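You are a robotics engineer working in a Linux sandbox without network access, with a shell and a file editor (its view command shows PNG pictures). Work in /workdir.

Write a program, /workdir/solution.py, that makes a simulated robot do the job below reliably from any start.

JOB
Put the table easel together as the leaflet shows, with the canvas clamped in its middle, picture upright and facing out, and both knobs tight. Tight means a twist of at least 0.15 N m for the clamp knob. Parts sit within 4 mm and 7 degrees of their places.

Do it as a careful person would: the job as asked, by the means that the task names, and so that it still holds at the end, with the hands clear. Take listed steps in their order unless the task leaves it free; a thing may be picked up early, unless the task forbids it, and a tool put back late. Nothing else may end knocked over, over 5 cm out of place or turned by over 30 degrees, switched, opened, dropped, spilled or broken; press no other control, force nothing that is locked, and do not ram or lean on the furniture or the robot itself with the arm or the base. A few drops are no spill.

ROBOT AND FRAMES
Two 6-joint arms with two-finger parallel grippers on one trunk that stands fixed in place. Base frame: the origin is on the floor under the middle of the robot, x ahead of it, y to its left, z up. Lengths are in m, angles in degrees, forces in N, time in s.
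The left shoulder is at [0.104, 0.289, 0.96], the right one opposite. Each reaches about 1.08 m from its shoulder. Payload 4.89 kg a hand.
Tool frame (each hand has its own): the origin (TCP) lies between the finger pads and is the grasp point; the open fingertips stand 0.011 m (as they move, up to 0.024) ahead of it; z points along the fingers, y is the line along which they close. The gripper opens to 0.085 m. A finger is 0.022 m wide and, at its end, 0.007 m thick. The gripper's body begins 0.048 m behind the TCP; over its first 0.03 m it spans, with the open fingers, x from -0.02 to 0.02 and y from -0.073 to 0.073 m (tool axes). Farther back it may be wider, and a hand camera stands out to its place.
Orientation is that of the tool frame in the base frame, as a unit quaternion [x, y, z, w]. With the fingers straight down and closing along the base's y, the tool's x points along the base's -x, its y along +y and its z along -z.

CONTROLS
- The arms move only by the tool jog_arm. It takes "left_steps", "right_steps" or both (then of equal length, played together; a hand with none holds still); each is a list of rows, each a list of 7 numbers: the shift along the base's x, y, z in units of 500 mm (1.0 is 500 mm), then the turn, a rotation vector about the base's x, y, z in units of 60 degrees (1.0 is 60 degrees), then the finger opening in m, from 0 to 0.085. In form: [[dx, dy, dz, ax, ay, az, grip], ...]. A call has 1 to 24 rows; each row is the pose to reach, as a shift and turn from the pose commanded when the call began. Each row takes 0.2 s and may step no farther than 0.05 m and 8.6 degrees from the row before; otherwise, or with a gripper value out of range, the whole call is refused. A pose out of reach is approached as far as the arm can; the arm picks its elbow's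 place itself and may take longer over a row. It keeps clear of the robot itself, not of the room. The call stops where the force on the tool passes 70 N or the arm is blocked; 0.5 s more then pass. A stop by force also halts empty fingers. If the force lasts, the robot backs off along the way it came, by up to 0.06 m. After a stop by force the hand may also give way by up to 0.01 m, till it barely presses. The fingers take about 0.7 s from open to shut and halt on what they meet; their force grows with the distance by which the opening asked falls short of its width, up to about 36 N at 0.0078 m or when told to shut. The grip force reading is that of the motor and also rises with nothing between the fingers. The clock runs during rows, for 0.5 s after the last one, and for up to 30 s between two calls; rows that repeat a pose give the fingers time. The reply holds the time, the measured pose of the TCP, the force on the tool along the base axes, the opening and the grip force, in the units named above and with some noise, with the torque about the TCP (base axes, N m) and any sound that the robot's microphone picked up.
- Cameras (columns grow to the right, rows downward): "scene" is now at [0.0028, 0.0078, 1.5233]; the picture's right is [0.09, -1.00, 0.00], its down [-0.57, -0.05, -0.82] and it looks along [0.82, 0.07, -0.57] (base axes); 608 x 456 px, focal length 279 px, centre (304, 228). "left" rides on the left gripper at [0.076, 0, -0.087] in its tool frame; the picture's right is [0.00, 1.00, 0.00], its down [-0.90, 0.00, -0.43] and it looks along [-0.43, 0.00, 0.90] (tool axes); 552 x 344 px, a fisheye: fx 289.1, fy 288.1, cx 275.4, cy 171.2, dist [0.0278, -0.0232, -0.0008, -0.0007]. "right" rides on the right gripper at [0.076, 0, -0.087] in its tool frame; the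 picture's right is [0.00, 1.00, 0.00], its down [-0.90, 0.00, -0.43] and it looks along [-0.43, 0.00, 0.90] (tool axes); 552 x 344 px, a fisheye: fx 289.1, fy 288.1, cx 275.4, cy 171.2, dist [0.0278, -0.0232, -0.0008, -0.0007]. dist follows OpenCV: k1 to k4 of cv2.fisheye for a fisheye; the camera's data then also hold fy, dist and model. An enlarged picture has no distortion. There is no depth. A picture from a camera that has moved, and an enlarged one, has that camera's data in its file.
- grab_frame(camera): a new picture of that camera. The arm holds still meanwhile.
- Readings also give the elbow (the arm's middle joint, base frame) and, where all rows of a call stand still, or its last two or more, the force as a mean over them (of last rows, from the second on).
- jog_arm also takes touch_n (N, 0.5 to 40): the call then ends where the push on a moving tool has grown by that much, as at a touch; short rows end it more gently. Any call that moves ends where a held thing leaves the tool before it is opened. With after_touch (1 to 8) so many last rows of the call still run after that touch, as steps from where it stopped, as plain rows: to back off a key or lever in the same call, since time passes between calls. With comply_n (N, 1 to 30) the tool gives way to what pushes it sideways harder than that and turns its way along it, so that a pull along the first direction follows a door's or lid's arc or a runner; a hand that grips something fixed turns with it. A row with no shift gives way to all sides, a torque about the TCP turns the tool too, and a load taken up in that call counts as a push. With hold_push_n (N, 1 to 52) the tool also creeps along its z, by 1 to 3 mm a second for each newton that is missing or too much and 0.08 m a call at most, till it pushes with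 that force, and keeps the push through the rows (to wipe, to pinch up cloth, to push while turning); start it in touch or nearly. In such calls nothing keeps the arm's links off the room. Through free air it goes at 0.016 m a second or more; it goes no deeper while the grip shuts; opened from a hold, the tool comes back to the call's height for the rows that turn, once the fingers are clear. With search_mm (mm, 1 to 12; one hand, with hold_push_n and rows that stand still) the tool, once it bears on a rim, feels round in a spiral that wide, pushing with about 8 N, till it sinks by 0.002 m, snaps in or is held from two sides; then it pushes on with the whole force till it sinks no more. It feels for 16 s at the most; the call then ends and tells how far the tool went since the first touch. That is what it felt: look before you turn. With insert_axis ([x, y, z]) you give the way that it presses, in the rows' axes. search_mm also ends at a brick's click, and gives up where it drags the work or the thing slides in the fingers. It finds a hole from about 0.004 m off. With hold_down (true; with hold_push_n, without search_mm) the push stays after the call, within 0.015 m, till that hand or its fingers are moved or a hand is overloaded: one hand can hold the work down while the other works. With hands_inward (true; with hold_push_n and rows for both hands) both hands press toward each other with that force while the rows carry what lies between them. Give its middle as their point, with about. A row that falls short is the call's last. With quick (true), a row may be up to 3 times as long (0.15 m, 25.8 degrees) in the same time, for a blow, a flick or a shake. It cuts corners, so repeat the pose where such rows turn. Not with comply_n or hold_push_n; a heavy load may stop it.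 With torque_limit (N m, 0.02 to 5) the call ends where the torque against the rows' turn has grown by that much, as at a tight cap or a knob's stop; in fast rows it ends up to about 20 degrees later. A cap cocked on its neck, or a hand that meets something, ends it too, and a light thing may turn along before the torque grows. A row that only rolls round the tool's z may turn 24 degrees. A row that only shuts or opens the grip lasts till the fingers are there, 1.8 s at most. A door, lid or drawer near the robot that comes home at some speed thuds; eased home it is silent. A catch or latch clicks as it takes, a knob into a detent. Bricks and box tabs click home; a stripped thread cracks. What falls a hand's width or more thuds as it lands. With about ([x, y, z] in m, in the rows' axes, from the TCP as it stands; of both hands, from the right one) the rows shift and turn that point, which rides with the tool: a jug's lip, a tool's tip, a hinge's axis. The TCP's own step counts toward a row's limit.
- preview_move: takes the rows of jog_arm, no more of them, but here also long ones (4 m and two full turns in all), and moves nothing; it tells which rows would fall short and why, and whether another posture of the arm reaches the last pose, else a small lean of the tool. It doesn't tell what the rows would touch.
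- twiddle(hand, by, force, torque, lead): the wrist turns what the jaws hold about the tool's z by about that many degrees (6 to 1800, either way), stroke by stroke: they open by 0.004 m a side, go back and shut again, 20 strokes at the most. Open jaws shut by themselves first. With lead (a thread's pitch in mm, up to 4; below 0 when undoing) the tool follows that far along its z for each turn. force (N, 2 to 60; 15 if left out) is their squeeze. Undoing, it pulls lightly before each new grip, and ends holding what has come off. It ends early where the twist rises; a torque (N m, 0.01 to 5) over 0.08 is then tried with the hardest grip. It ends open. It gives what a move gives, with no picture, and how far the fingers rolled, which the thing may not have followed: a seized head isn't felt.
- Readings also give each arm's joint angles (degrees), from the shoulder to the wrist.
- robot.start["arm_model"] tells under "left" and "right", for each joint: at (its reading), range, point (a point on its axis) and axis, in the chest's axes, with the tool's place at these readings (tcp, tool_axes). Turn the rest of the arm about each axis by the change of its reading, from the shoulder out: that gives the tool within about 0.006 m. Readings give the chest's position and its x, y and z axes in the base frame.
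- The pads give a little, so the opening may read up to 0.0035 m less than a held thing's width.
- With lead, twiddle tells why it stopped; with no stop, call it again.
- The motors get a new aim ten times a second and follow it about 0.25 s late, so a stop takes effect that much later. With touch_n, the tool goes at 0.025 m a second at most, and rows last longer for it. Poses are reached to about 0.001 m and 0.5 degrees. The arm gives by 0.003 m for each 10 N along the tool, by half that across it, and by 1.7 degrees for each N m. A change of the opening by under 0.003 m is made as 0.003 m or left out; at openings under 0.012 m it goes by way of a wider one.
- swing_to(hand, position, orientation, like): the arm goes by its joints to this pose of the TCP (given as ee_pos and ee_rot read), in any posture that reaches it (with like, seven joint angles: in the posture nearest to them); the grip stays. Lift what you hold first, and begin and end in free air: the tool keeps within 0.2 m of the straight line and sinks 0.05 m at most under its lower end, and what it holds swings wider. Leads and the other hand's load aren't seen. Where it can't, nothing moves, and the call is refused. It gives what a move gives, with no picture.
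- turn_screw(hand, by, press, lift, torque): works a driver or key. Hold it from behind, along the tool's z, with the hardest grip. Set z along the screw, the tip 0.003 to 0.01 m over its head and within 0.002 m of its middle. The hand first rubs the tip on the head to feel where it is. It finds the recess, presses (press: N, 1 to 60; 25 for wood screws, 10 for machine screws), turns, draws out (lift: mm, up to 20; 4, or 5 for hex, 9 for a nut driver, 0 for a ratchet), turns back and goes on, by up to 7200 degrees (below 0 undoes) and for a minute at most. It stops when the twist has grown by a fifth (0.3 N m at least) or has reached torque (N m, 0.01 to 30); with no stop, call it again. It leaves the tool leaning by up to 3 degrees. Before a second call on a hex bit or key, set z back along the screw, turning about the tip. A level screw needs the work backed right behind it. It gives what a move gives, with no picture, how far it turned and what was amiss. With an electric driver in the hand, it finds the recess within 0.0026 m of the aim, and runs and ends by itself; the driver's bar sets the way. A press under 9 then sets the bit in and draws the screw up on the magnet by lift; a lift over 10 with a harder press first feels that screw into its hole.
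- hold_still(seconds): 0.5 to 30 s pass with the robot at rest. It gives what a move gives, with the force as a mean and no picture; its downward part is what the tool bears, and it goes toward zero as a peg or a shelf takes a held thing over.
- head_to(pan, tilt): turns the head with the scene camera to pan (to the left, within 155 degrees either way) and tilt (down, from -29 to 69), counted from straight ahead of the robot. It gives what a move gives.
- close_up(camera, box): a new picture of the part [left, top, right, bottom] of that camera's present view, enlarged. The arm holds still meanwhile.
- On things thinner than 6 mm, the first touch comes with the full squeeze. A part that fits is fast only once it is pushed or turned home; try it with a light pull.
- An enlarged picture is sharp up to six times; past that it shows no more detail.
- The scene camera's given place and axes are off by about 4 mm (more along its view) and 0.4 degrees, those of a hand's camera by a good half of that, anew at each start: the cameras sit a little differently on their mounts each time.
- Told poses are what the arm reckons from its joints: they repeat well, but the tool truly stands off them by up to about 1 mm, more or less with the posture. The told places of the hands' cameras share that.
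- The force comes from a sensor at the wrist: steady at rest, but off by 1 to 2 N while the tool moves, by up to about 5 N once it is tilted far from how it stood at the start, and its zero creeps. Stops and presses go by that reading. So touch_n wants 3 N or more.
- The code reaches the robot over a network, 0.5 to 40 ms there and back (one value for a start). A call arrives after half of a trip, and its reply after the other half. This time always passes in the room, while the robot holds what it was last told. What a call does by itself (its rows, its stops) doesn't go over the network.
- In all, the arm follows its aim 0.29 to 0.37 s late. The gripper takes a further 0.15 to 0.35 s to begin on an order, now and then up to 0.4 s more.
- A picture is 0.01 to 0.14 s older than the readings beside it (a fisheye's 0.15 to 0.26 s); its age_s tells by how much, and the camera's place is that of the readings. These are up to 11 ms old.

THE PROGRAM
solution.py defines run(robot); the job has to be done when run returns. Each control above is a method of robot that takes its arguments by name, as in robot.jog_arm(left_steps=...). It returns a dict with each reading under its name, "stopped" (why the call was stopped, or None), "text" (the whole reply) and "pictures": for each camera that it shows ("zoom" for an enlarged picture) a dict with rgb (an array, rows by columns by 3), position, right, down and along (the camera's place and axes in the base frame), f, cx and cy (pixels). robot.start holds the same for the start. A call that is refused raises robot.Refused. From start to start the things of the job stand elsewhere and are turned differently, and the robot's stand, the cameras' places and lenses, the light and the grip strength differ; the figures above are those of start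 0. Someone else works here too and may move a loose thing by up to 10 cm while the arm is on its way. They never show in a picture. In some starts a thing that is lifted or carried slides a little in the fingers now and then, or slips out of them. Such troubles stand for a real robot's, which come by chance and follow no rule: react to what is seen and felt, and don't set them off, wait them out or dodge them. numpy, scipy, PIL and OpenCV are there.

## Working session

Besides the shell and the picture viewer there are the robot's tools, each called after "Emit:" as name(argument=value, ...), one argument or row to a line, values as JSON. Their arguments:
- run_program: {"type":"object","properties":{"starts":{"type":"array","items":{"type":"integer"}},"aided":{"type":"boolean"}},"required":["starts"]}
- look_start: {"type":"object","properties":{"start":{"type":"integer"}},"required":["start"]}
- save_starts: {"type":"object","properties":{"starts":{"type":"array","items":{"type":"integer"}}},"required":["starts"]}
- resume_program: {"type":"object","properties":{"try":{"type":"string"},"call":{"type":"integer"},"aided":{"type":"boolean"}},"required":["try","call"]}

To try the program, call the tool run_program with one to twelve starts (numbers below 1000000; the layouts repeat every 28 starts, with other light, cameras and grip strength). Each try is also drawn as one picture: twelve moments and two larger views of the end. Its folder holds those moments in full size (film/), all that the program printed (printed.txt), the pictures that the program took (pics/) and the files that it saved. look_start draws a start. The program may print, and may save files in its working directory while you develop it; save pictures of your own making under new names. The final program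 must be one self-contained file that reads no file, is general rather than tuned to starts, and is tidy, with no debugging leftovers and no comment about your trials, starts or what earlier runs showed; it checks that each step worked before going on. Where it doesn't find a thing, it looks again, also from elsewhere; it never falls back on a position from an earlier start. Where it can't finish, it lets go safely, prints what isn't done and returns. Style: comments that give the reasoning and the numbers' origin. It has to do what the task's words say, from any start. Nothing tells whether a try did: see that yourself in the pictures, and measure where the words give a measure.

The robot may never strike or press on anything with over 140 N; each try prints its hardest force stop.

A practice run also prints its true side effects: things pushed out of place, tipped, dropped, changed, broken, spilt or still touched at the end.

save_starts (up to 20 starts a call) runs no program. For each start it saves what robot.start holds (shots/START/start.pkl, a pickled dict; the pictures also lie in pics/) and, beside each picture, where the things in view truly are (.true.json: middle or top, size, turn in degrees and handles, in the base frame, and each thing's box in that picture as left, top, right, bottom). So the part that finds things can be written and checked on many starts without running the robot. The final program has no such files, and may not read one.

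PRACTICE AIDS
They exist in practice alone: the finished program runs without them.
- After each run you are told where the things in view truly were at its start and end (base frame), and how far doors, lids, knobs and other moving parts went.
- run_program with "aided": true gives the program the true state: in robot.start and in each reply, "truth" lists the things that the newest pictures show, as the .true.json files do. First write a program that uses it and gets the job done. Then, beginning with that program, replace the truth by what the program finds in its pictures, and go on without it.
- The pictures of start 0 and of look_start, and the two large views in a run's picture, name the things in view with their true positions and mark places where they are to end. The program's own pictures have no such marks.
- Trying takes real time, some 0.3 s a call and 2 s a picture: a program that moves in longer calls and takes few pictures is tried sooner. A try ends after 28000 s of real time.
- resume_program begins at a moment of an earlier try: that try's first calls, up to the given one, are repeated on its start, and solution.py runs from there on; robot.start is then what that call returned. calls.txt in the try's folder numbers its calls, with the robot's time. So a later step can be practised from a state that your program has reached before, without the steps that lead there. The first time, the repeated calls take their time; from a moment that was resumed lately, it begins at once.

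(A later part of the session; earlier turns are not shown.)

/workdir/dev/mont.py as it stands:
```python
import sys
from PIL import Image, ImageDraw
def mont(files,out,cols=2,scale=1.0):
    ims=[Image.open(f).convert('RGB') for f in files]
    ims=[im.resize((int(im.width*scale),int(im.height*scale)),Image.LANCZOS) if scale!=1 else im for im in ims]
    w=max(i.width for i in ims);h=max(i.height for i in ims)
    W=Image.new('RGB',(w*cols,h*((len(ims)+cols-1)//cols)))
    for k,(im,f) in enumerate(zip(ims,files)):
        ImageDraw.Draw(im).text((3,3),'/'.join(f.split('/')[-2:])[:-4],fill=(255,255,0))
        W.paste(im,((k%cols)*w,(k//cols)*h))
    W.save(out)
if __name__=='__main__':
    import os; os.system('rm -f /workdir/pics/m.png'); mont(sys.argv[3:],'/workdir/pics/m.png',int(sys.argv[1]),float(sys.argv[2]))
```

```bash
cd /workdir/dev; sed -n 1,352p s7_handle.py
```

```text
# ---------------------------------------------------------------------------
# Taking parts up and passing them from hand to hand
#
# The easel is too far away for a hand to come at it from above, so the flat
# parts must be held from the front, by faces on which they lie. The hands pass
# each part on until one has it in a grasp that suits its place.
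# ---------------------------------------------------------------------------

PLAY = 14 * MM          # how much wider than a part the fingers open round it
LET_GO = 8 * MM         # ... and to leave it
STANDOFFS = (0, 0.012, 0.025, 0.04, 0.06)      # places on a hand's straight way in, m from the grasp
LIFT = 0.035            # frees any part from its holder
# Where a part is out of reach square on: degrees by which the hand may be turned and tipped.
# A standing canvas can tip by 9 degrees in its rack; a lying part can turn on the table.
SKEWS = {True: ([(0, 0)], [(0, -4), (0, 4)], [(0, -7), (0, 7)]),
         False: ([(0, 0)], [(-10, 0), (10, 0)], [(-20, 0), (20, 0)])}


class Grasp:
    """A pinch, and the tool's pose in the part's frame.

    With askew, the hand is put at that pose instead, wider open, and the closing
    fingers turn the part into the grasp.
    """

    def __init__(self, pinch, tool, cost=0.0, askew=None, play=PLAY, twin=np.eye(4)):
        self.pinch, self.tool, self.cost, self.twin = pinch, tool, cost, twin
        self.entry = tool if askew is None else askew
        self.opening = round(min(WIDE_OPEN, pinch.width + play), 3)

    def balls(self, standoffs=(0,), opening=None):
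        """The open hand, in the part's frame."""
        return np.vstack([placed_balls(self.entry @ pose(-standoff * Z),
                                       hand_balls(opening or self.opening))
                          for standoff in standoffs])

    def jam(self):
        """How much wider the part is between the pads' edges as long as it hasn't turned."""
        skew = np.radians(angle(self.tool[:3, 1], self.entry[:3, 1]))
        return self.pinch.width * (1 / np.cos(skew) - 1) + 22 * MM * np.tan(skew)

    def turned(self, twin):
        """The same grasp on a part that is turned into itself."""
        return Grasp(self.pinch, twin @ self.tool, self.cost, twin=twin)


def grasp_at(pinch, spot, approach, closing, bite, cost=0.0):
    """The grasp whose fingertips reach bite mm past spot (mm), coming along approach."""
    tool = frame(np.array(spot) * MM, approach, closing)
    return Grasp(pinch, tool @ pose((bite * MM - fingertip(pinch.width)) * Z), cost)


def pad_margin(points, tip):
    """How far points (in the tool's frame) lie within the outline of the pads, 22 by 36 mm."""
    depth = tip - points[:, 2]
    return np.min([11 * MM - np.abs(points[:, 0]), depth, 36 * MM - depth], axis=0)


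@functools.lru_cache(maxsize=None)
def all_grasps(kind):
    """Grasps all over a kind of part, the surest first."""
    grasps, reach = [], np.linalg.norm(kind.corners - kind.middle, axis=1).max()
    for pinch in kind.pinches:
        tip, half = fingertip(pinch.width), pinch.size / 2
        inset = np.maximum(half - 7 * MM, 0)
        spots = [np.linspace(-h, h, 1 + 2 * round(h / (15 * MM))) if h > 7.5 * MM else (0,)
                 for h in inset]
        centre = apply(inv(pinch.at), kind.middle)
        for x, z, lean, bite in itertools.product(*spots, range(0, 360, 15), (2, 4, 8, 13)):
            tool = pose((x, 0, z)) @ turn(Y, lean) @ pose((bite * MM - tip) * Z)
            touched = pinch.face[pad_margin(apply(inv(tool), pinch.face), tip) > 0]
            # A wide patch of contact near the part's middle holds it best against turning.
            patch = np.linalg.norm(touched - touched.mean(0), axis=1).mean()
            lever = np.hypot(*(touched.mean(0) - centre)[::2])
            depth = tip - apply(inv(tool), touched.mean(0))[2]
            cost = (0.2 * reach + 0.5 * lever) / (4 * patch) + 4 * MM / depth
            for roll in (0, 180):
                grasp = Grasp(pinch, pinch.at @ tool @ turn(Z, roll), cost)
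                shut = grasp.balls(opening=round(pinch.width, 4) + 4 * MM)
                if kind.solids.clearance(shut) > 1.5 * MM:
                    grasps.append(grasp)
    return sorted(grasps, key=lambda grasp: grasp.cost)


def side_by_side(one, other, room):
    """Whether two hands can hold a part at once, and each come from free air and go there."""
    if angle(one.tool[:3, 2], other.tool[:3, 2]) < 55:
        return False
    return all(ball_clearance(staying.balls(), going.balls([standoff])) > room + 4 * standoff ** 2
               for standoff in STANDOFFS for staying, going in ((one, other), (other, one)))


def meeting(rig, part, grasps, count=6000):
    """Where to hold a part for both hands to have it by these grasps, or None.

    That is low over the front of the board, so that a part that slips stays on the table.
    """
    places = np.tile(np.eye(4), (count, 1, 1))
    places[:, :3, :3] = Rotation.random(count, random_state=RANDOM).as_matrix()
    spots = RANDOM.uniform((-0.11, -0.3, 0.09), (-0.02, 0.05, 0.22), (count, 3))
    places[:, :3, 3] = apply(rig.board.place, spots) - places[:, :3, :3] @ part.kind.middle
    joints = {hand: solve_arm(hand, places @ grasp.tool) for hand, grasp in grasps.items()}
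    far = np.abs(spots[:, 1] - apply(inv(rig.board.place), part.middle())[1])
    costs = 10 * spots[:, 2] - 8 * spots[:, 0] + 2 * far + (1 - places[:, 2, 2])
    for hand, grasp in grasps.items():
        costs += strain(joints[hand]) + strain(solve_arm(hand, places @ grasp.tool @ shift(z=-70)))
    solids = rig.solids(but=[part])
    for i in in_order(costs, 150):
        links = [arm_at(hand, joints[hand][i])[1] for hand in grasps]
        hands = [placed_balls(places[i], grasp.balls(STANDOFFS[::4])) for grasp in grasps.values()]
        if (solids.clearance(np.vstack([*links, *hands, placed_balls(places[i], part.kind.balls)]))
                > 25 * MM and ball_clearance(links[0], np.vstack([links[1], hands[1]])) > 25 * MM
                and ball_clearance(links[1], hands[0]) > 25 * MM):
            return places[i]
    return None


def relay(rig, part, hand, grasp, wanted, count):
    """So many passes, each a (grasp, place), that bring a held part into a wanted grasp; or None."""
    taker, tries = OTHER[hand], 0
    if not wanted[taker if count % 2 else hand]:
        return None
    room = min(6 * MM, 0.1 * part.kind.size.max())
    for option in wanted[taker] if count == 1 else all_grasps(part.kind)[:2500]:
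        if not side_by_side(grasp, option, room):
            continue
        later = [] if count == 1 else relay(rig, part, taker, option, wanted, count - 1)
        if later is not None:
            place = meeting(rig, part, {hand: grasp, taker: option})
            if place is not None:
                return [(option, place), *later]
        tries += 1
        if tries > (10 if count == 1 else 150):
            break
    return None


def way_in(part, hand, grasp, solids):
    """Room that the hand has at a grasp on a lying part, and the direction to come in from."""
    tool = part.place @ grasp.entry
    for way in (unit(Z - share * tool[:3, 2]) for share in (0, 1, 100)):
        tools = [moved(tool, way * standoff) for standoff in STANDOFFS]
        joints = solve_arm(hand, np.array([*tools, moved(tool, LIFT * Z)]))
        if np.isnan(joints).any():
            continue
        coming = np.vstack([placed_balls(T, hand_balls(grasp.opening)) for T in tools])
        room = solids.clearance(np.vstack([coming, placed_balls(tool, hand_balls(grasp.pinch.width))]))
        if (room > 1.5 * MM and solids.clearance(arm_at(hand, joints[0])[1]) > 3 * MM
                and part.kind.solids.clearance(placed_balls(inv(part.place), coming)) > 1.5 * MM):
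            return room, way
    return None


def pick_options(rig, part, hand, grasps, skew, most):
    """The best of these grasps that the hand can take where the part lies: (cost, grasp, way).

    skew: by how many degrees the hand is turned about the vertical and tipped toward a pad,
    round the spot under the fingertips.
    """
    if not grasps:
        return []
    tools = part.place @ np.array([grasp.tool for grasp in grasps])
    pivots = tools[:, :3, 3] + 0.015 * tools[:, :3, 2]
    pivots[:, 2] = part.corners()[:, 2].min()
    spins = Rotation.from_rotvec(skew[0] * Z + skew[1] * np.cross(Z, tools[:, :3, 1]), degrees=True)
    tools[:, :3, :3] = spins.as_matrix() @ tools[:, :3, :3]
    tools[:, :3, 3] = pivots + spins.apply(tools[:, :3, 3] - pivots)
    costs = strain(solve_arm(hand, tools)) + [grasp.cost for grasp in grasps] + 0.5 * tools[:, 2, 2]
    costs += rig.whim * RANDOM.random(len(costs))
    # No finger can get under a part, and no hand can come up from below.
    costs[(np.abs(tools[:, 2, 1]) > 0.6) | (tools[:, 2, 2] > 0.05)] = np.inf
    solids, options = rig.solids(but=[part]), []
    for i in in_order(costs, 2500):
        grasp = Grasp(grasps[i].pinch, grasps[i].tool, 0, inv(part.place) @ tools[i],
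                      3 * PLAY if any(skew) else PLAY)
        if solids.clearance(placed_balls(part.place, grasp.balls())) > 1.5 * MM:
            found = way_in(part, hand, grasp, solids)
            if found:
                options.append((costs[i] + max(0, 1 - found[0] / (4 * MM)), grasp, found[1]))
                if len(options) == most:
                    break
    return sorted(options, key=lambda option: option[0])


def choose_pick(rig, part, wanted, most_passes):
    """Grasp, way in and hand for taking the part up, and the fewest passes to follow; or None."""
    standing = np.ptp(part.corners()[:, 2]) > 0.1
    for skews in SKEWS[standing]:
        direct = [(*option, hand) for hand in SIDE for skew in skews
                  for option in pick_options(rig, part, hand, wanted[hand], skew, 5)]
        if direct:
            return *min(direct, key=lambda option: option[0])[1:], []
        if not most_passes:
            break
        options = {hand: sorted((option for skew in skews for option in
                                 pick_options(rig, part, hand, all_grasps(part.kind), skew, 40)),
                                key=lambda option: option[0]) for hand in SIDE}
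        for count, hand in itertools.product(range(1, most_passes + 1), SIDE):
            for _, grasp, way in options[hand][:40 if count == 1 else 4]:
                passes = relay(rig, part, hand, Grasp(grasp.pinch, grasp.tool), wanted, count)
                if passes:
                    return grasp, way, hand, passes
    return None


def judge_hold(part, solids, hand, pinch, roll, numbers):
    """The cost of a hold and its grasp. What isn't feasible costs the more the farther it is from it.

    numbers: where on the pinch the fingertips are (mm, twice); by how many degrees the hand is
    turned about the vertical, leant over, and tipped toward a pad.
    """
    at, tip, back = part.place @ pinch.at, fingertip(pinch.width), inv(part.place)
    spot, normal = apply(at, np.array([numbers[0], 0, numbers[1]]) * MM), roll * at[:3, 1]
    spin = Rotation.from_euler("ZYX", numbers[2:], degrees=True).as_matrix()
    tool = frame(spot, -Z, normal) @ pose(axes=spin) @ pose(-tip * Z)
    q = solve_arm(hand, tool)
    if np.isnan(q).any():
        return np.inf, None
    faces = [apply(inv(tool) @ at, pinch.face + side * pinch.width / 2 * Y) for side in (-1, 1)]
    bite = min(pad_margin(face, tip).max() for face in faces)
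    if bite <= 0:
        return np.inf, None
    square = frame(spot, tool[:3, 2] - normal * (tool[:3, 2] @ normal), normal) @ pose(-tip * Z)
    spanned = 2 * max(np.abs(face[pad_margin(face, tip) > 0, 1]).max() for face in faces)
    grasp = Grasp(pinch, back @ square, 0, back @ tool, spanned - pinch.width + PLAY)
    shut = placed_balls(tool, hand_balls(pinch.width))
    room = min(solids.clearance(np.vstack([placed_balls(part.place, grasp.balls()), shut])),
               part.kind.solids.clearance(grasp.balls()),
               solids.clearance(arm_at(hand, q)[1]) / 2)
    skew, lever = angle(tool[:3, 1], normal), np.linalg.norm(spot - part.middle())
    return (strain(q) + (skew / 25) ** 2 + 10 * lever + 2 * np.exp(-(bite - 3 * MM) / (2.5 * MM))
            + 2 * np.exp(min(10, -(room - 2 * MM) / (1.5 * MM)))), grasp


def any_hold(rig, part):
    """Grasp, way in and hand for a part that lies so awkwardly that it is first to be moved.

    Holds are drawn at random, and the best ones are varied by less and less.
    """
    pinches = [pinch for pinch in part.kind.pinches if abs((part.place @ pinch.at)[2, 1]) < 0.7]
    if not pinches:
        raise Setback(f"the {part.kind.name} lies flat, and no finger can get under it")
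    solids, judged, drawn = rig.solids(but=[part]), [], []
    for k in range(6000):
        pinch = pinches[k % len(pinches)]
        numbers = RANDOM.uniform(-1, 1, 5) * (*(pinch.size / 2 / MM + 10), 45, 70, 15)
        drawn.append((RANDOM.choice(list(SIDE)), pinch, RANDOM.choice((-1, 1)), numbers))
    for spread in np.geomspace(4, 0.5, 8):
        judged += [(*judge_hold(part, solids, *hold), hold) for hold in drawn]
        judged = sorted(judged, key=lambda entry: entry[0])[:20]
        drawn = [(*hold[:3], hold[3] + spread * RANDOM.normal(size=5) * (1, 1, 2, 2, 2))
                 for _, _, hold in judged for _ in range(15)]
    for cost, grasp, (hand, *_) in judged:
        found = cost < 12 and way_in(part, hand, grasp, solids)
        if found:
            return grasp, found[1], hand
    raise Setback(f"no grasp for the {part.kind.name}")


def take(rig, hand, part, grasp):
    """Shuts the fingers on the part and checks by their opening that they have it."""
    rig.set_fingers(hand, 0)
    if not -4.5 * MM < rig.width(hand) - grasp.pinch.width < 6 * MM + grasp.jam():
        rig.set_fingers(hand, grasp.opening)
        return False
    # The pads square the part up and centre it; only its place along them is as it was seen.
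    error = inv(grasp.entry) @ inv(part.place) @ rig.tool(hand)
    slide = pose(error[:3, 3] * (1, 0, 1)) @ turn(Y, rotation_between(np.eye(4), error)[1])
    part.hand, part.grasp = hand, Grasp(grasp.pinch, grasp.tool @ slide)
    return True


def see_lying(rig, hand, part, near, mm):
    """Fits a part that lies on the table to a picture from the hand, and returns that view."""
    corners = part.corners()
    view = rig.snap(hand, np.clip(np.vstack([corners + 0.012, corners - 0.012]),
                                  near - 0.11, near + 0.11))
    before = part.place
    reach = np.linalg.norm(part.kind.corners - part.kind.middle, axis=1).max()
    fit([view], [part], rig.seen(), [Doubt([part], (mm, mm, 0.7), (0.5, 0.5, mm * MM / reach * 40))])
    share, count = support([view], [part], rig.seen())
    if share < 0.45 or count < 20:
        part.place = before
        raise Setback(f"the {part.kind.name} isn't where it was")
    part.rested = part.place
    return view


def is_mouth(view, end, world):
    """Whether an end of the cup (a pose, z outward) is the open one; None if it doesn't show well."""
    round_, out = np.radians(np.arange(0, 360, 7.5))[:, None], np.arange(0, 23.1, 0.25) * MM
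    spokes = apply(end, np.dstack([out * np.cos(round_), out * np.sin(round_), 0 * out * round_]))
    spokes = spokes[view.shows(spokes[:, -17], world)]
    if len(spokes) < 30 or angle(view.place[:3, 3] - end[:3, 3], end[:3, 2]) > 55:
        return None
    # Each tone is set against those 2 mm farther in and out. The mouth has a light rim, 18 to 21 mm
    # out, and streaks within 14 mm: together 0.55 or more over the grain. The bottom has 0.25 at most.
    tones = view.sample(view.tones, view.project(spokes)[0]).mean(2)
    inward, outward = tones[:, 8:-8] - tones[:, :-16], tones[:, 8:-8] - tones[:, 16:]
    rim = np.median(np.minimum(inward, outward)[:, -13:].max(1))
    streaks = np.median(np.abs(inward + outward)[:, :48].max(1))
    return rim + streaks > 0.38 + 3 * view.grain


def find_mouth(rig, cup):
    """Looks at an end of the cup, the nearer one first, and turns the cup's place over if need be."""
    hand, ends = hand_for(rig, cup.middle()), {True: shift(z=CUP_HEIGHT), False: turn(X, 180)}
    nearer = bool(cup.place[:3, 2] @ (Z - 0.7 * X) > 0)
    for taken_for_mouth in (nearer, not nearer, nearer):
        end = cup.place @ ends[taken_for_mouth]
        if end[2, 2] < -0.3:
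            continue
        with contextlib.suppress(Short):
            rig.watch(hand, cube(end[:3, 3] + 0.01 * end[:3, 2], 10), 0.3 * X - 0.6 * Z - end[:3, 2])
            view = see_lying(rig, hand, cup, cup.middle(), 2)
            mouth = is_mouth(view, cup.place @ ends[taken_for_mouth], rig.seen())
            if mouth is not None:
                if mouth != taken_for_mouth:
                    cup.place = cup.rested = cup.place @ flips(CUP)[1]
                return


def pick_up(rig, part, wanted, most_passes):
    """Takes the part up. Returns the passes that are planned for it, or None if there is no plan."""
    grasp, way, hand, passes = (choose_pick(rig, part, wanted, most_passes)
                                or (*any_hold(rig, part), None))
    above = moved(part.place @ grasp.entry, way * STANDOFFS[-1])
    make_way(rig, hand, above)
    rig.ready_fingers(hand, grasp.opening)
    rig.travel(hand, above)
    see_lying(rig, hand, part, (part.place @ grasp.entry)[:3, 3], 3)
    rig.glide(hand, moved(part.place @ grasp.entry, way * STANDOFFS[2]))
    if rig.glide(hand, part.place @ grasp.entry, 3, touch_n=5) or not take(rig, hand, part, grasp):
        rig.glide(hand, moved(rig.tool(hand), way * STANDOFFS[-1]))
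        raise Setback(f"the {hand} hand didn't get the {part.kind.name}")
    if rig.glide(hand, moved(rig.tool(hand), LIFT * Z), 5):
        raise Setback(f"the lift of the {part.kind.name} was stopped")
    excess = rig.width(hand) - grasp.pinch.width
    if min(excess, grasp.jam()) > 1.5 * MM and part.kind is not CANVAS:
        # Friction keeps a broad part askew. That hold only serves to move it to a better place.
        askew = between(grasp.tool, grasp.entry, min(1, excess / grasp.jam()))
        part.grasp = part.grasp.turned(askew @ inv(grasp.tool))
        return None
    return passes


def make_way(rig, hand, tool):
    """Parks the other arm if it stands near where this one is or is to go."""
    both = np.vstack([rig.body(hand), rig.body(hand, solve_arm(hand, tool))])
    if ball_clearance(both, rig.body(OTHER[hand])) < 0.06:
        rig.park(OTHER[hand])
```

```bash
cd /workdir/dev; sed -n 430,480p s7_handle.py; cat s6x_find.py
```

```text
    rig.glide(hand, shift(z=12) @ tool, 3, touch_n=6)
    rig.glide(hand, shift(z=-10) @ tool, 1, touch_n=4)
    let_go(rig, part)


def let_go(rig, part):
    hand, part.hand, part.rested = part.hand, None, part.place
    open_and_leave(rig, hand)


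def open_and_leave(rig, hand):
    rig.set_fingers(hand, rig.width(hand) + LET_GO)
    rig.glide(hand, rig.aim[hand] @ shift(z=-40), 8)


def suits(grasp, wanted):
    """Whether a grasp is near enough to one of those wanted."""
    gaps = (gap(grasp.tool, other.tool) for other in wanted)
    return any(distance < 6 * MM and degrees < 9 for distance, degrees in gaps)


def fetch(rig, part, wanted):
    """Brings the part into one of the grasps that are wanted for either hand.

    A part that lies awkwardly is first laid down in a better place. For a small round part
    that is also surer than a second pass.
    """
    most, passes = 1 if part.kind.round else 3, []
    for _ in range(9):
        if not part.hand:
            passes = pick_up(rig, part, wanted, most)
        giver = part.hand
        if passes is not None:
            if suits(part.grasp, wanted[giver]):
                return
            if not (passes and side_by_side(part.grasp, passes[0][0], MM)):
                plans = (relay(rig, part, giver, part.grasp, wanted, 1 + more) for more in range(most))
                passes = next(filter(None, plans), None)
        if passes:
            hand_over(rig, part, *passes[0])
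            passes = passes[1:] if part.hand != giver else []
        elif part.kind is CANVAS:           # laid flat, it couldn't be taken again
            break
        else:
            set_down(rig, part, wanted)
            locate(rig, part, part.place)
            most = 3
    raise Setback(f"the {part.kind.name} can't be brought into a useful grasp")

# ---------------------------------------------------------------------------
# Finding a part that may lie anywhere on the table, on any side. Knobs and cup
# mirror their surroundings, so this too goes by edges and not by colour.
# ---------------------------------------------------------------------------

SIDES = Rotation.random(150, random_state=0).apply(Z)       # directions to see a part from
CELL = 3 * MM


@functools.lru_cache(maxsize=None)
def outlines(kind):
    """For each of the SIDES, 40 visible edge points, spread over the part, and their tangents."""
    size, result = kind.size, []
    for eye in kind.middle + 0.5 * SIDES:
        points, tangents = kind.shape.edges(eye)
        shown = kind.shape.entry(eye, points) == 1
        points, tangents = points[shown], tangents[shown]
        features = np.hstack([points / np.sqrt(size * size.max()), 0.2 * np.abs(tangents)])
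        apart, chosen = np.full(len(points), np.inf), [0]
        while len(chosen) < 40:
            apart = np.minimum(apart, ((features - features[chosen[-1]]) ** 2).sum(1))
            chosen.append(apart.argmax())
        result.append((points[chosen], tangents[chosen]))
    return np.array(result, np.float32)


class Clues:
    """The edges in a view that no known thing accounts for."""

    def __init__(self, view, world):
        self.view, eye = view, view.place[:3, 3]
        dx, dy = (cv2.Sobel(view.tones, cv2.CV_32F, *order, scale=0.25) for order in ((1, 0), (0, 1)))
        xx, yy, xy = (dx * dx).sum(2), (dy * dy).sum(2), (dx * dy).sum(2)
        across, change = 0.5 * np.arctan2(2 * xy, xx - yy), np.sqrt(xx + yy)
        # Less its own surroundings, the change no longer shows the soft edges of shadows.
        sharp = np.clip(100 * (change - cv2.blur(change, (7, 7))) / (view.grain + 0.04), 0, 3e4)
        edges = cv2.Canny(np.int16(sharp * np.cos(across)), np.int16(sharp * np.sin(across)),
                          60, 150, L2gradient=True)
        for thing in world:
            points = thing.edges(eye)[0]
            for pixel in view.project(points[view.shows(points, world)])[0]:
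                cv2.circle(edges, np.int32(pixel + 0.5), 2, 0, -1)
        self.edges = edges
        # For eight directions of edge: how many pixels it is to the nearest one.
        self.distance = np.array([
            cv2.distanceTransform(np.uint8((edges == 0) | (np.abs(np.cos(across - along)) > 0.42)),
                                  cv2.DIST_L2, 3) for along in np.arange(8) * np.pi / 8])
        # How deep the view is clear, for every fourth pixel.
        pixels = np.mgrid[:view.size[1]:4, :view.size[0]:4][::-1].transpose(1, 2, 0) + 2
        rays = np.dstack([(pixels - view.centre) / view.focal, np.ones(pixels.shape[:2])])
        rays = rays.reshape(-1, 3) @ view.place[:3, :3].T
        depth = 2 * np.min([thing.entry(eye, eye + 2 * rays) for thing in world], axis=0)
        depth[balls_hide(view.robot_balls, eye, eye + rays * depth[:, None])] = 0
        self.depth = depth.reshape(pixels.shape[:2])

    def pixels(self, local):
        """Columns and rows of points in the camera's frame, and whether they are in sight."""
        depth = np.maximum(local[..., 2], 0.01)
        columns, rows = (np.int32(local[..., k] / depth * self.view.focal + self.view.centre[k] + 0.5)
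                         for k in (0, 1))
        inside = (columns > 0) & (rows > 0) & (columns < self.view.size[0]) & (rows < self.view.size[1])
        columns, rows = columns * inside, rows * inside
        return columns, rows, inside & (depth < self.depth[rows // 4, columns // 4] + 0.008)

    def busyness(self, spots, radius):
        """How many edges there are round these spots, from 0 to 1; NaN where they are hidden."""
        local = apply(inv(self.view.place), spots)
        columns, rows, shown = self.pixels(local)
        if not shown.any():
            return np.full(len(spots), np.nan)
        width = 1 + int(2 * radius * self.view.focal / np.median(local[shown, 2]))
        density = cv2.blur(np.float32(self.edges > 0), (width, width)) * width / 3
        return np.where(shown, np.minimum(density[rows, columns], 1), np.nan)

    def match(self, kind, places, blur):
        """For each place: how many of the outline's points meet an edge, and how many show."""
        into = np.float32(inv(self.view.place) @ places)
        toward = -((into[:, :3, 3] + into[:, :3, :3] @ kind.middle)[:, None] @ into[:, :3, :3])[:, 0]
        turned = outlines(kind)[(toward @ SIDES.T).argmax(1)] @ into[:, None, :3, :3].swapaxes(2, 3)
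        local, run = turned[:, 0] + into[:, None, :3, 3], turned[:, 1]
        columns, rows, shown = self.pixels(local)
        run = run[..., :2] * local[..., 2:] - local[..., :2] * run[..., 2:]
        direction = np.int32(np.arctan2(run[..., 1], run[..., 0]) * 8 / np.pi + 8.5) % 8
        miss = self.distance[direction, rows, columns] * local[..., 2] / self.view.focal
        return (shown / (1 + (miss / blur) ** 2)).sum(1), shown.sum(1)


class Ground:
    """The heights of the table and of what is known to lie on it, in the board's frame."""

    def __init__(self, board, world):
        xs, ys = (np.arange(low * MM, high * MM, CELL) for low, high in AREA)
        self.board, self.corner = board, np.array([xs[0], ys[0]])
        self.spots = np.array(list(itertools.product(xs, ys, (0,))))
        tops, bottoms = (apply(board, self.spots + z * Z) for z in (0.07, -0.03))
        share = np.ones(len(tops))
        for thing in world:
            low, high = thing.corners().min(0) - CELL, thing.corners().max(0) + CELL
            over = ((tops > low) & (tops < high))[:, :2].all(1)
            share[over] = np.minimum(share[over], thing.entry(tops[over], bottoms[over]))
        heights = np.float32(0.07 - 0.1 * np.maximum(share, 0)).reshape(len(xs), len(ys))
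        self.heights = cv2.erode(heights, np.ones((2, 2), np.uint8))
        self.spots[:, 2] = self.heights.ravel()

    def lay(self, kind, spots, spins):
        """The places of parts that are so turned and let down with their middles over the spots."""
        axes = spins.as_matrix()
        points = kind.shape.points[::1 + len(kind.shape.points) // 80] - kind.middle
        points = np.float32(points) @ np.float32(axes).swapaxes(1, 2)
        cells = np.int32((points[..., :2] + (spots - self.corner)[:, None]) / CELL + 1)
        cells = np.clip(cells, 0, np.array(self.heights.shape) - 1)
        heights = (self.heights[cells[..., 0], cells[..., 1]] - points[..., 2]).max(1)
        places = np.tile(np.eye(4), (len(spots), 1, 1))
        places[:, :3, :3] = axes
        places[:, :3, 3] = np.column_stack([spots, heights]) - axes @ kind.middle
        return self.board @ places


def lying_spins(kind, count):
    """Ways for a part to lie: on a broad side sooner than on a narrow one, and mostly level."""
    sides = Rotation.from_euler("xy", [(0, 90), (90, 0), (0, 0), (0, -90), (-90, 0), (180, 0)], True)
    odds = np.tile(kind.size ** -2.0, 2)
    tilts = RANDOM.normal(size=(count, 3)) * RANDOM.choice((0, 0.1, 0.35), (count, 1))
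    return (Rotation.from_rotvec(RANDOM.uniform(0, 2 * np.pi, (count, 1)) * Z)
            * Rotation.from_rotvec(tilts) * sides[RANDOM.choice(6, count, p=odds / odds.sum())])


def likely_places(kind, clues, ground):
    """Scatters the part where there are edges to account for, and improves the best throws."""
    size = kind.size
    spots = apply(ground.board, ground.spots + size.min() / 2 * Z)
    busy = np.array([clue.busyness(spots, 0.65 * np.median(size)) for clue in clues])
    odds = (np.nansum(busy, axis=0) / (np.isfinite(busy).sum(0) + 0.3)) ** 4 + 1e-9
    count = 8000 if kind.round else 32000
    spots = ground.spots[RANDOM.choice(len(spots), count, p=odds / odds.sum()), :2]
    spins = lying_spins(kind, count)

    def scores(spots, spins, blur):
        result = []
        for first in range(0, len(spots), 4000):
            places = ground.lay(kind, spots[first:first + 4000], spins[first:first + 4000])
            met, shown = np.sum([clue.match(kind, places, blur) for clue in clues], axis=0)
            # Nothing lies higher than on a holder, whatever the canvas's picture may look like.
            heights = places[:, 2, :3] @ kind.middle + places[:, 2, 3] - BOARD_HEIGHT
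            aloft = heights - size.max() / 2 > 0.03
            result.append((met - 0.2 * shown) / np.sqrt(shown + 40) - 9 * aloft)
        return np.concatenate(result)

    best = np.argsort(-scores(spots, spins, 4 * MM))
    for blur, kept in zip(np.geomspace(4 * MM, 0.8 * MM, 12), np.geomspace(300, 30, 12).astype(int)):
        tries = 3000 // kept
        parents = np.repeat(best[:kept], tries)
        steps = RANDOM.normal(size=(len(parents), 5)) * RANDOM.uniform(0, 2 * blur, (len(parents), 1))
        steps[::tries] = 0
        spots = spots[parents] + steps[:, :2]
        spins = spins[parents] * Rotation.from_rotvec(
            steps[:, 2:] * 2 / np.sqrt(size @ size - size ** 2))
        family = scores(spots, spins, blur).reshape(kept, tries)
        best = (family.argmax(1) + np.arange(kept) * tries)[np.argsort(-family.max(1))]
    return ground.lay(kind, spots[best], spins[best])


def flips(kind):
    """No turn, and the half turns that leave a part's outline much the same but change the part."""
    axes = (X,) if len(kind.twins) > 1 else (X, Y, Z)
    return [np.eye(4), *(pose(kind.middle) @ turn(axis, 180) @ pose(-kind.middle) for axis in axes)]


def best_fit(views, part, world, places, mm):
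    """Fits the part from each of these places and keeps the best. Returns its support."""
    reach, results = np.linalg.norm(part.kind.size) / 2, []
    for place in places:
        part.place = place
        fit(views, [part], world, [Doubt([part], mm, min(8, np.degrees(mm * MM / reach)))])
        share, count = support(views, [part], world)
        # A third of any edge points meet something by chance; only the rest are evidence.
        results.append(((share - 0.35) * count, share * count / (count + 10), part.place))
    _, share, part.place = max(results, key=lambda result: result[0])
    return share


def spot_in(rig, kind, views):
    """Where the views show a part of this kind that isn't known yet, or None."""
    part, world = Thing(kind), rig.seen()
    clues = [Clues(view, world) for view in views]
    places = []
    for place in likely_places(kind, clues, Ground(rig.board.place, world)):
        if all(np.abs(apply(place, kind.middle) - apply(other, kind.middle)).max() > 6 * MM
               or angle(place[:3, 2], other[:3, 2]) > 20 for other in places):
            places.append(place)
    share = best_fit(views, part, [*world, part], places[:3], 2)
    met, shown = np.sum([clue.match(kind, part.place[None], MM) for clue in clues], axis=0)[:, 0]
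    return part.place if share > 0.4 and met > 0.3 * shown + 3 else None


def hand_for(rig, spot):
    """The hand that is nearer to a spot. The other one is parked."""
    hand = "left" if apply(inv(rig.board.place), spot)[1] > -0.1 else "right"
    rig.park(OTHER[hand])
    return hand


def look_round(rig, spot, reach, bearing=0):
    """Pictures of a spot from two sides."""
    hand, views = hand_for(rig, spot), []
    for side in (1, -1):
        with contextlib.suppress(Short):
            direction = apply(turn(Z, bearing), (0.3, 0.55 * side, -1))
            views.append(rig.look_over(hand, spot, reach, direction))
    return views


def rests(rig, part):
    """Whether the part bears on table or kit and is sunk in nothing, as far as a fit tells."""
    points = apply(part.place, part.kind.shape.points)
    kit = Solids([(thing.kind.shape, thing.place) for thing in rig.seen()
                  if thing not in (part, rig.room)])
    over = min(kit.clearance(np.column_stack([points, np.zeros(len(points))])),
               (points - rig.board.place[:3, 3])[:, 2].min() - TABLE * MM)
    # The room is drawn larger than it is, so only the part's core has to be clear of it.
    core = np.r_[apply(inv(rig.room.place), part.middle()), 0.25 * part.kind.size.min()]
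    return abs(over) < 5 * MM and ROOM.solids.clearance(core[None]) > 0


def examine(rig, part, guess, expected):
    """Fits the part to close views of a guess. Returns the fit's support, its place, and the views.

    A part that wasn't expected there may also lie the other way round, and must rest on something.
    """
    kind, results = part.kind, [(0, guess)]
    views = look_round(rig, apply(guess, kind.middle), kind.size.max() / 2 / MM + 20)
    part.place = guess
    for mm in (2, 5, 8) if views else ():
        share = best_fit(views, part, rig.seen(), [guess], mm)
        if not expected or gap(part.place, guess)[1] > 20:
            share = best_fit(views, part, rig.seen(), [part.place @ flip for flip in flips(kind)], 2)
        if expected or rests(rig, part):
            results.append((share, part.place))
            if share > 0.75:
                break
    part.place = None
    return *max(results, key=lambda result: result[0]), views


def tour(rig, start):
    """Pictures of one patch of the table after another, the nearest to start first."""
    patches = itertools.product((-0.06, 0.16), (-0.36, -0.12, 0.1, 0.32), (0,))
    stops = apply(rig.board.place, list(patches))
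    start = np.r_[start[:2], stops[0, 2]]
    for bearing in (0, 70):
        for stop in [start, *sorted(stops, key=lambda stop: np.linalg.norm(stop - start))]:
            yield look_round(rig, stop, 150, bearing) + [rig.snap("scene", cube(stop, (150, 150, 25)))]


def locate(rig, part, guess=None, views=()):
    """Finds a part: at the guess or in the given views, else on a tour of the table.

    Some of a part's edges are faint, so a right fit has a support of only 0.6 to 0.9. Stray edges
    give up to 0.7. A weak find away from the guess is thus taken only if the tour shows no better.
    """
    weak, fair, beyond_doubt = 0.6, 0.7, 0.85
    part.place, rig.searching = None, True
    # Without a guess the tour begins behind the canvas, where the least has been seen.
    best, start = (0, None), apply(rig.board.place, (0.16, -0.26, 0))
    try:
        if guess is not None:
            share, place, views = examine(rig, part, guess, True)
            best = max(share, fair) if share > weak else 0, place
            start = apply(guess, part.kind.middle)
        for views in itertools.chain([views] if views else [], tour(rig, start)):
            # A bar that has fallen onto another side still fits its old pose fairly well.
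            guess = spot_in(rig, part.kind, views) if best[0] < beyond_doubt else None
            if guess is not None:
                best = max(best, examine(rig, part, guess, False), key=lambda find: find[0])
            if best[0] >= fair:
                break
    finally:
        rig.searching = False
    if best[0] < weak:
        raise Setback(f"the {part.kind.name} wasn't found")
    part.place = part.rested = best[1]
```

```bash
cd /workdir; P=runs/046_start5046/pics; python3 dev/mont.py 4 0.6 $P/342_zoom.png $P/352_zoom.png $P/354_zoom.png $P/357_zoom.png $P/362_zoom.png $P/371_zoom.png $P/373_zoom.png $P/378_zoom.png $P/382_zoom.png $P/391_zoom.png $P/393_zoom.png $P/396_zoom.png $P/400_zoom.png $P/425_zoom.png $P/450_zoom.png $P/559_zoom.png; cat dev/dbg.py | head -80; grep -n "BOARD\|TABLE\|AREA" dev/s2_parts.py dev/s6_survey.py dev/s5_rig.py dev/s0_head.py
```

```text
# ---- development only ----
import time as _time, pickle as _pickle
from PIL import Image as _Image
np.set_printoptions(suppress=True, precision=2, linewidth=200)
_n=[0]; _rig=[None]; SAVE=True; TOFILE=__name__!='solution'
def log(*a):
    r=_rig[0]
    line=f"[{r.reading['time'] if r else 0:.0f}s c{getattr(r,'calls',0)}] "+' '.join(map(str,a))
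    if TOFILE: open('log.txt','a').write(line+'\n')
    else: __import__("builtins").print(line,flush=True)
def rel(T,B=None):
    B=_rig[0].board.place if B is None else B
    D=inv(B)@T; return f"{(D[:3,3]*1000).round(2)} r{Rotation.from_matrix(D[:3,:3]).as_rotvec(degrees=True).round(2)}"
def overlay(view,things,world):
    im=np.ascontiguousarray((255*(view.rgb/255)**0.8).astype(np.uint8))
    for t in things:
        p,_=t.kind.shape.edges(apply(inv(t.place),view.place[:3,3])); p=apply(t.place,p)[::2]
        for u in view.project(p[view.shows(p,world)])[0]: im[int(round(u[1])),int(round(u[0]))]=(0,255,0) if not t.hand else (0,255,255)
    return im
_fit=fit
def fit(views,things,world,doubts):
    _fit(views,things,world,doubts)
    if SAVE:
        for v in views:
            if not hasattr(v,'tag'): v.tag='x'
            _Image.fromarray(overlay(v,things,world)).save(f'v{v.tag}.jpg',quality=92)
_snap=Rig.snap
def snap(self,camera,points):
    v=_snap(self,camera,points); _n[0]+=1; v.tag=f'{_n[0]:03d}_{camera}_c{self.calls}'; return v
Rig.snap=snap
class _Robot:
    def __init__(s,robot,rig): s._r=robot; s._rig=rig; s.start=robot.start; s.Refused=robot.Refused
    def __getattr__(s,name):
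        f=getattr(s._r,name)
        def g(**kw):
            t=_time.time(); r=f(**kw); s._rig.calls+=1; s._rig.spent[name]=s._rig.spent.get(name,0)+_time.time()-t
            if 'truth' in r:
                s._rig.truth=r['truth']; s._rig.truths.append(r['truth'])
            if r.get('stopped'): log('STOP',name,r['stopped'][:160])
            for k in r:
                if 'sound' in k or 'hear' in k: log('SOUND',k,r[k])
            return r
        return g
_init=Rig.__init__
def init(self,robot):
    self.calls=0; self.spent={}; self.truths=[]; self.truth=robot.start.get('truth',[]); _rig[0]=self; _init(self,_Robot(robot,self))
Rig.__init__=init
def save_state(rig,name='state.pkl'):
    st=dict(board=rig.board.place,correction=rig.correction,mount=rig.mount,head=rig.head,opening=rig.opening,aim=rig.aim,calls=rig.calls,
        lenses={c:{k:(v if k!='rgb' else np.zeros(v.shape,np.uint8)) for k,v in l.items()} for c,l in rig.lenses.items()},
        things=[(t.kind.name,t.place,t.hand,None if not t.hand else (t.grasp.tool,t.kind.pinches.index(t.grasp.pinch)),0) for t in rig.things])
    _pickle.dump(st,open(name,'wb')); log('saved',name)
def load_state(robot,path):
    st=_pickle.load(open(path,'rb')); robot.start['pictures']=st['lenses']; rig=Rig(robot); rig.searching=False
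    for k in('correction','mount','head','opening','aim','calls'): setattr(rig,k,st[k])
    rig.board.place=st['board']; K={k.name:k for k in(BASE,UPRIGHT,PEG,LEDGE,CANVAS,CLAMP,RAIL,KNOB,CUP)}
    for n,p,h,g,f in st['things']:
        t=Thing(K[n],p); t.hand=h; pass
        if h: t.grasp=Grasp(t.kind.pinches[g[1]],g[0])
        rig.things.append(t)
    rig.easel=rig.things[:1]
    return rig
def mark_seated(rig,kinds):
    rig.easel=rig.things[:1]; out=[]; u=globals()['usable']; globals()['usable']=lambda *a:{'left':[Grasp(CANVAS.pinches[0],np.eye(4))]}
    for seat in seats(rig):
        out.append(seat)
        if seat.part.kind in kinds: seat.part.seat=seat; rig.easel.append(seat.part)
    globals()['usable']=u
    return out
def record(rig,name,views,extra=None):
    if not SAVE: return
    st=dict(reading={k:v for k,v in rig.reading.items() if k not in('pictures','truth')},board=rig.board.place,extra=extra,
        things=[(t.kind.name,t.place,t.hand,None if not t.hand else (t.grasp.tool,t.kind.pinches.index(t.grasp.pinch)),0) for t in rig.things],
        views=[dict({k:v for k,v in vars(w).items() if k not in('rgb','tones')},png=cv2.imencode('.png',w.rgb.astype(np.uint8))[1]) for w in views])
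    _pickle.dump(st,open(f'r{views[0].tag[:3]}_{name}.pkl','wb'))
def replay(path):
    import glob,os
    st=_pickle.load(open(path,'rb')); pics=sorted(glob.glob(os.path.dirname(path)+'/pics/*_zoom.png'))
    rig=Rig.__new__(Rig); _rig[0]=rig; rig.reading=st['reading']; rig.board=Thing(BOARD,st['board']); rig.room=Thing(ROOM); rig.things=[]
    K={k.name:k for k in(BASE,UPRIGHT,PEG,LEDGE,CANVAS,CLAMP,RAIL,KNOB,CUP)}
dev/s2_parts.py:7:BOARD_HEIGHT = 0.742                        # the parts board's top over the floor, m
dev/s2_parts.py:8:TABLE = -12                                 # the table's top, from the board's top
dev/s2_parts.py:91:    board = Shape().box((-160, 160), (-410, 410), (TABLE, 0))
dev/s2_parts.py:142:BOARD, BASE, UPRIGHT, PEG, LEDGE, CANVAS, CLAMP, RAIL, KNOB, CUP = kinds()
dev/s2_parts.py:155:AREA = (-186, 330), (-520, 450)
dev/s2_parts.py:156:UNKNOWN = Shape().box(*AREA, (0, 45), edges=False)
dev/s2_parts.py:163:    box((-187, 385), (-1300, 450), (-80, TABLE))                    # table
dev/s2_parts.py:167:        box((0, 15), ys, (0, 310), shift(166, 0, TABLE) @ turn(Y, 27))
dev/s2_parts.py:168:    box((-162, 162), (-1300, -433), (TABLE, 1))                     # the other kit's board
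dev/s6_survey.py:17:    grid, colours, inside = plan_view(view, (0.85, 0.2), (0.5, 0.8), BOARD_HEIGHT + 0.018, cell)
dev/s6_survey.py:20:    wood = Solids([(BOARD.shape, shift())] + [(kind.shape, at) for kind, at in PRESENTED
dev/s6_survey.py:33:    return pose((x, y, BOARD_HEIGHT)) @ turn(Z, yaw)
dev/s6_survey.py:40:    table = np.array(list(itertools.product((0.6, 1.1), (-0.3, 0.65), (BOARD_HEIGHT,))))
dev/s5_rig.py:29:        self.board, self.room, self.things = Thing(BOARD), Thing(ROOM), []
```

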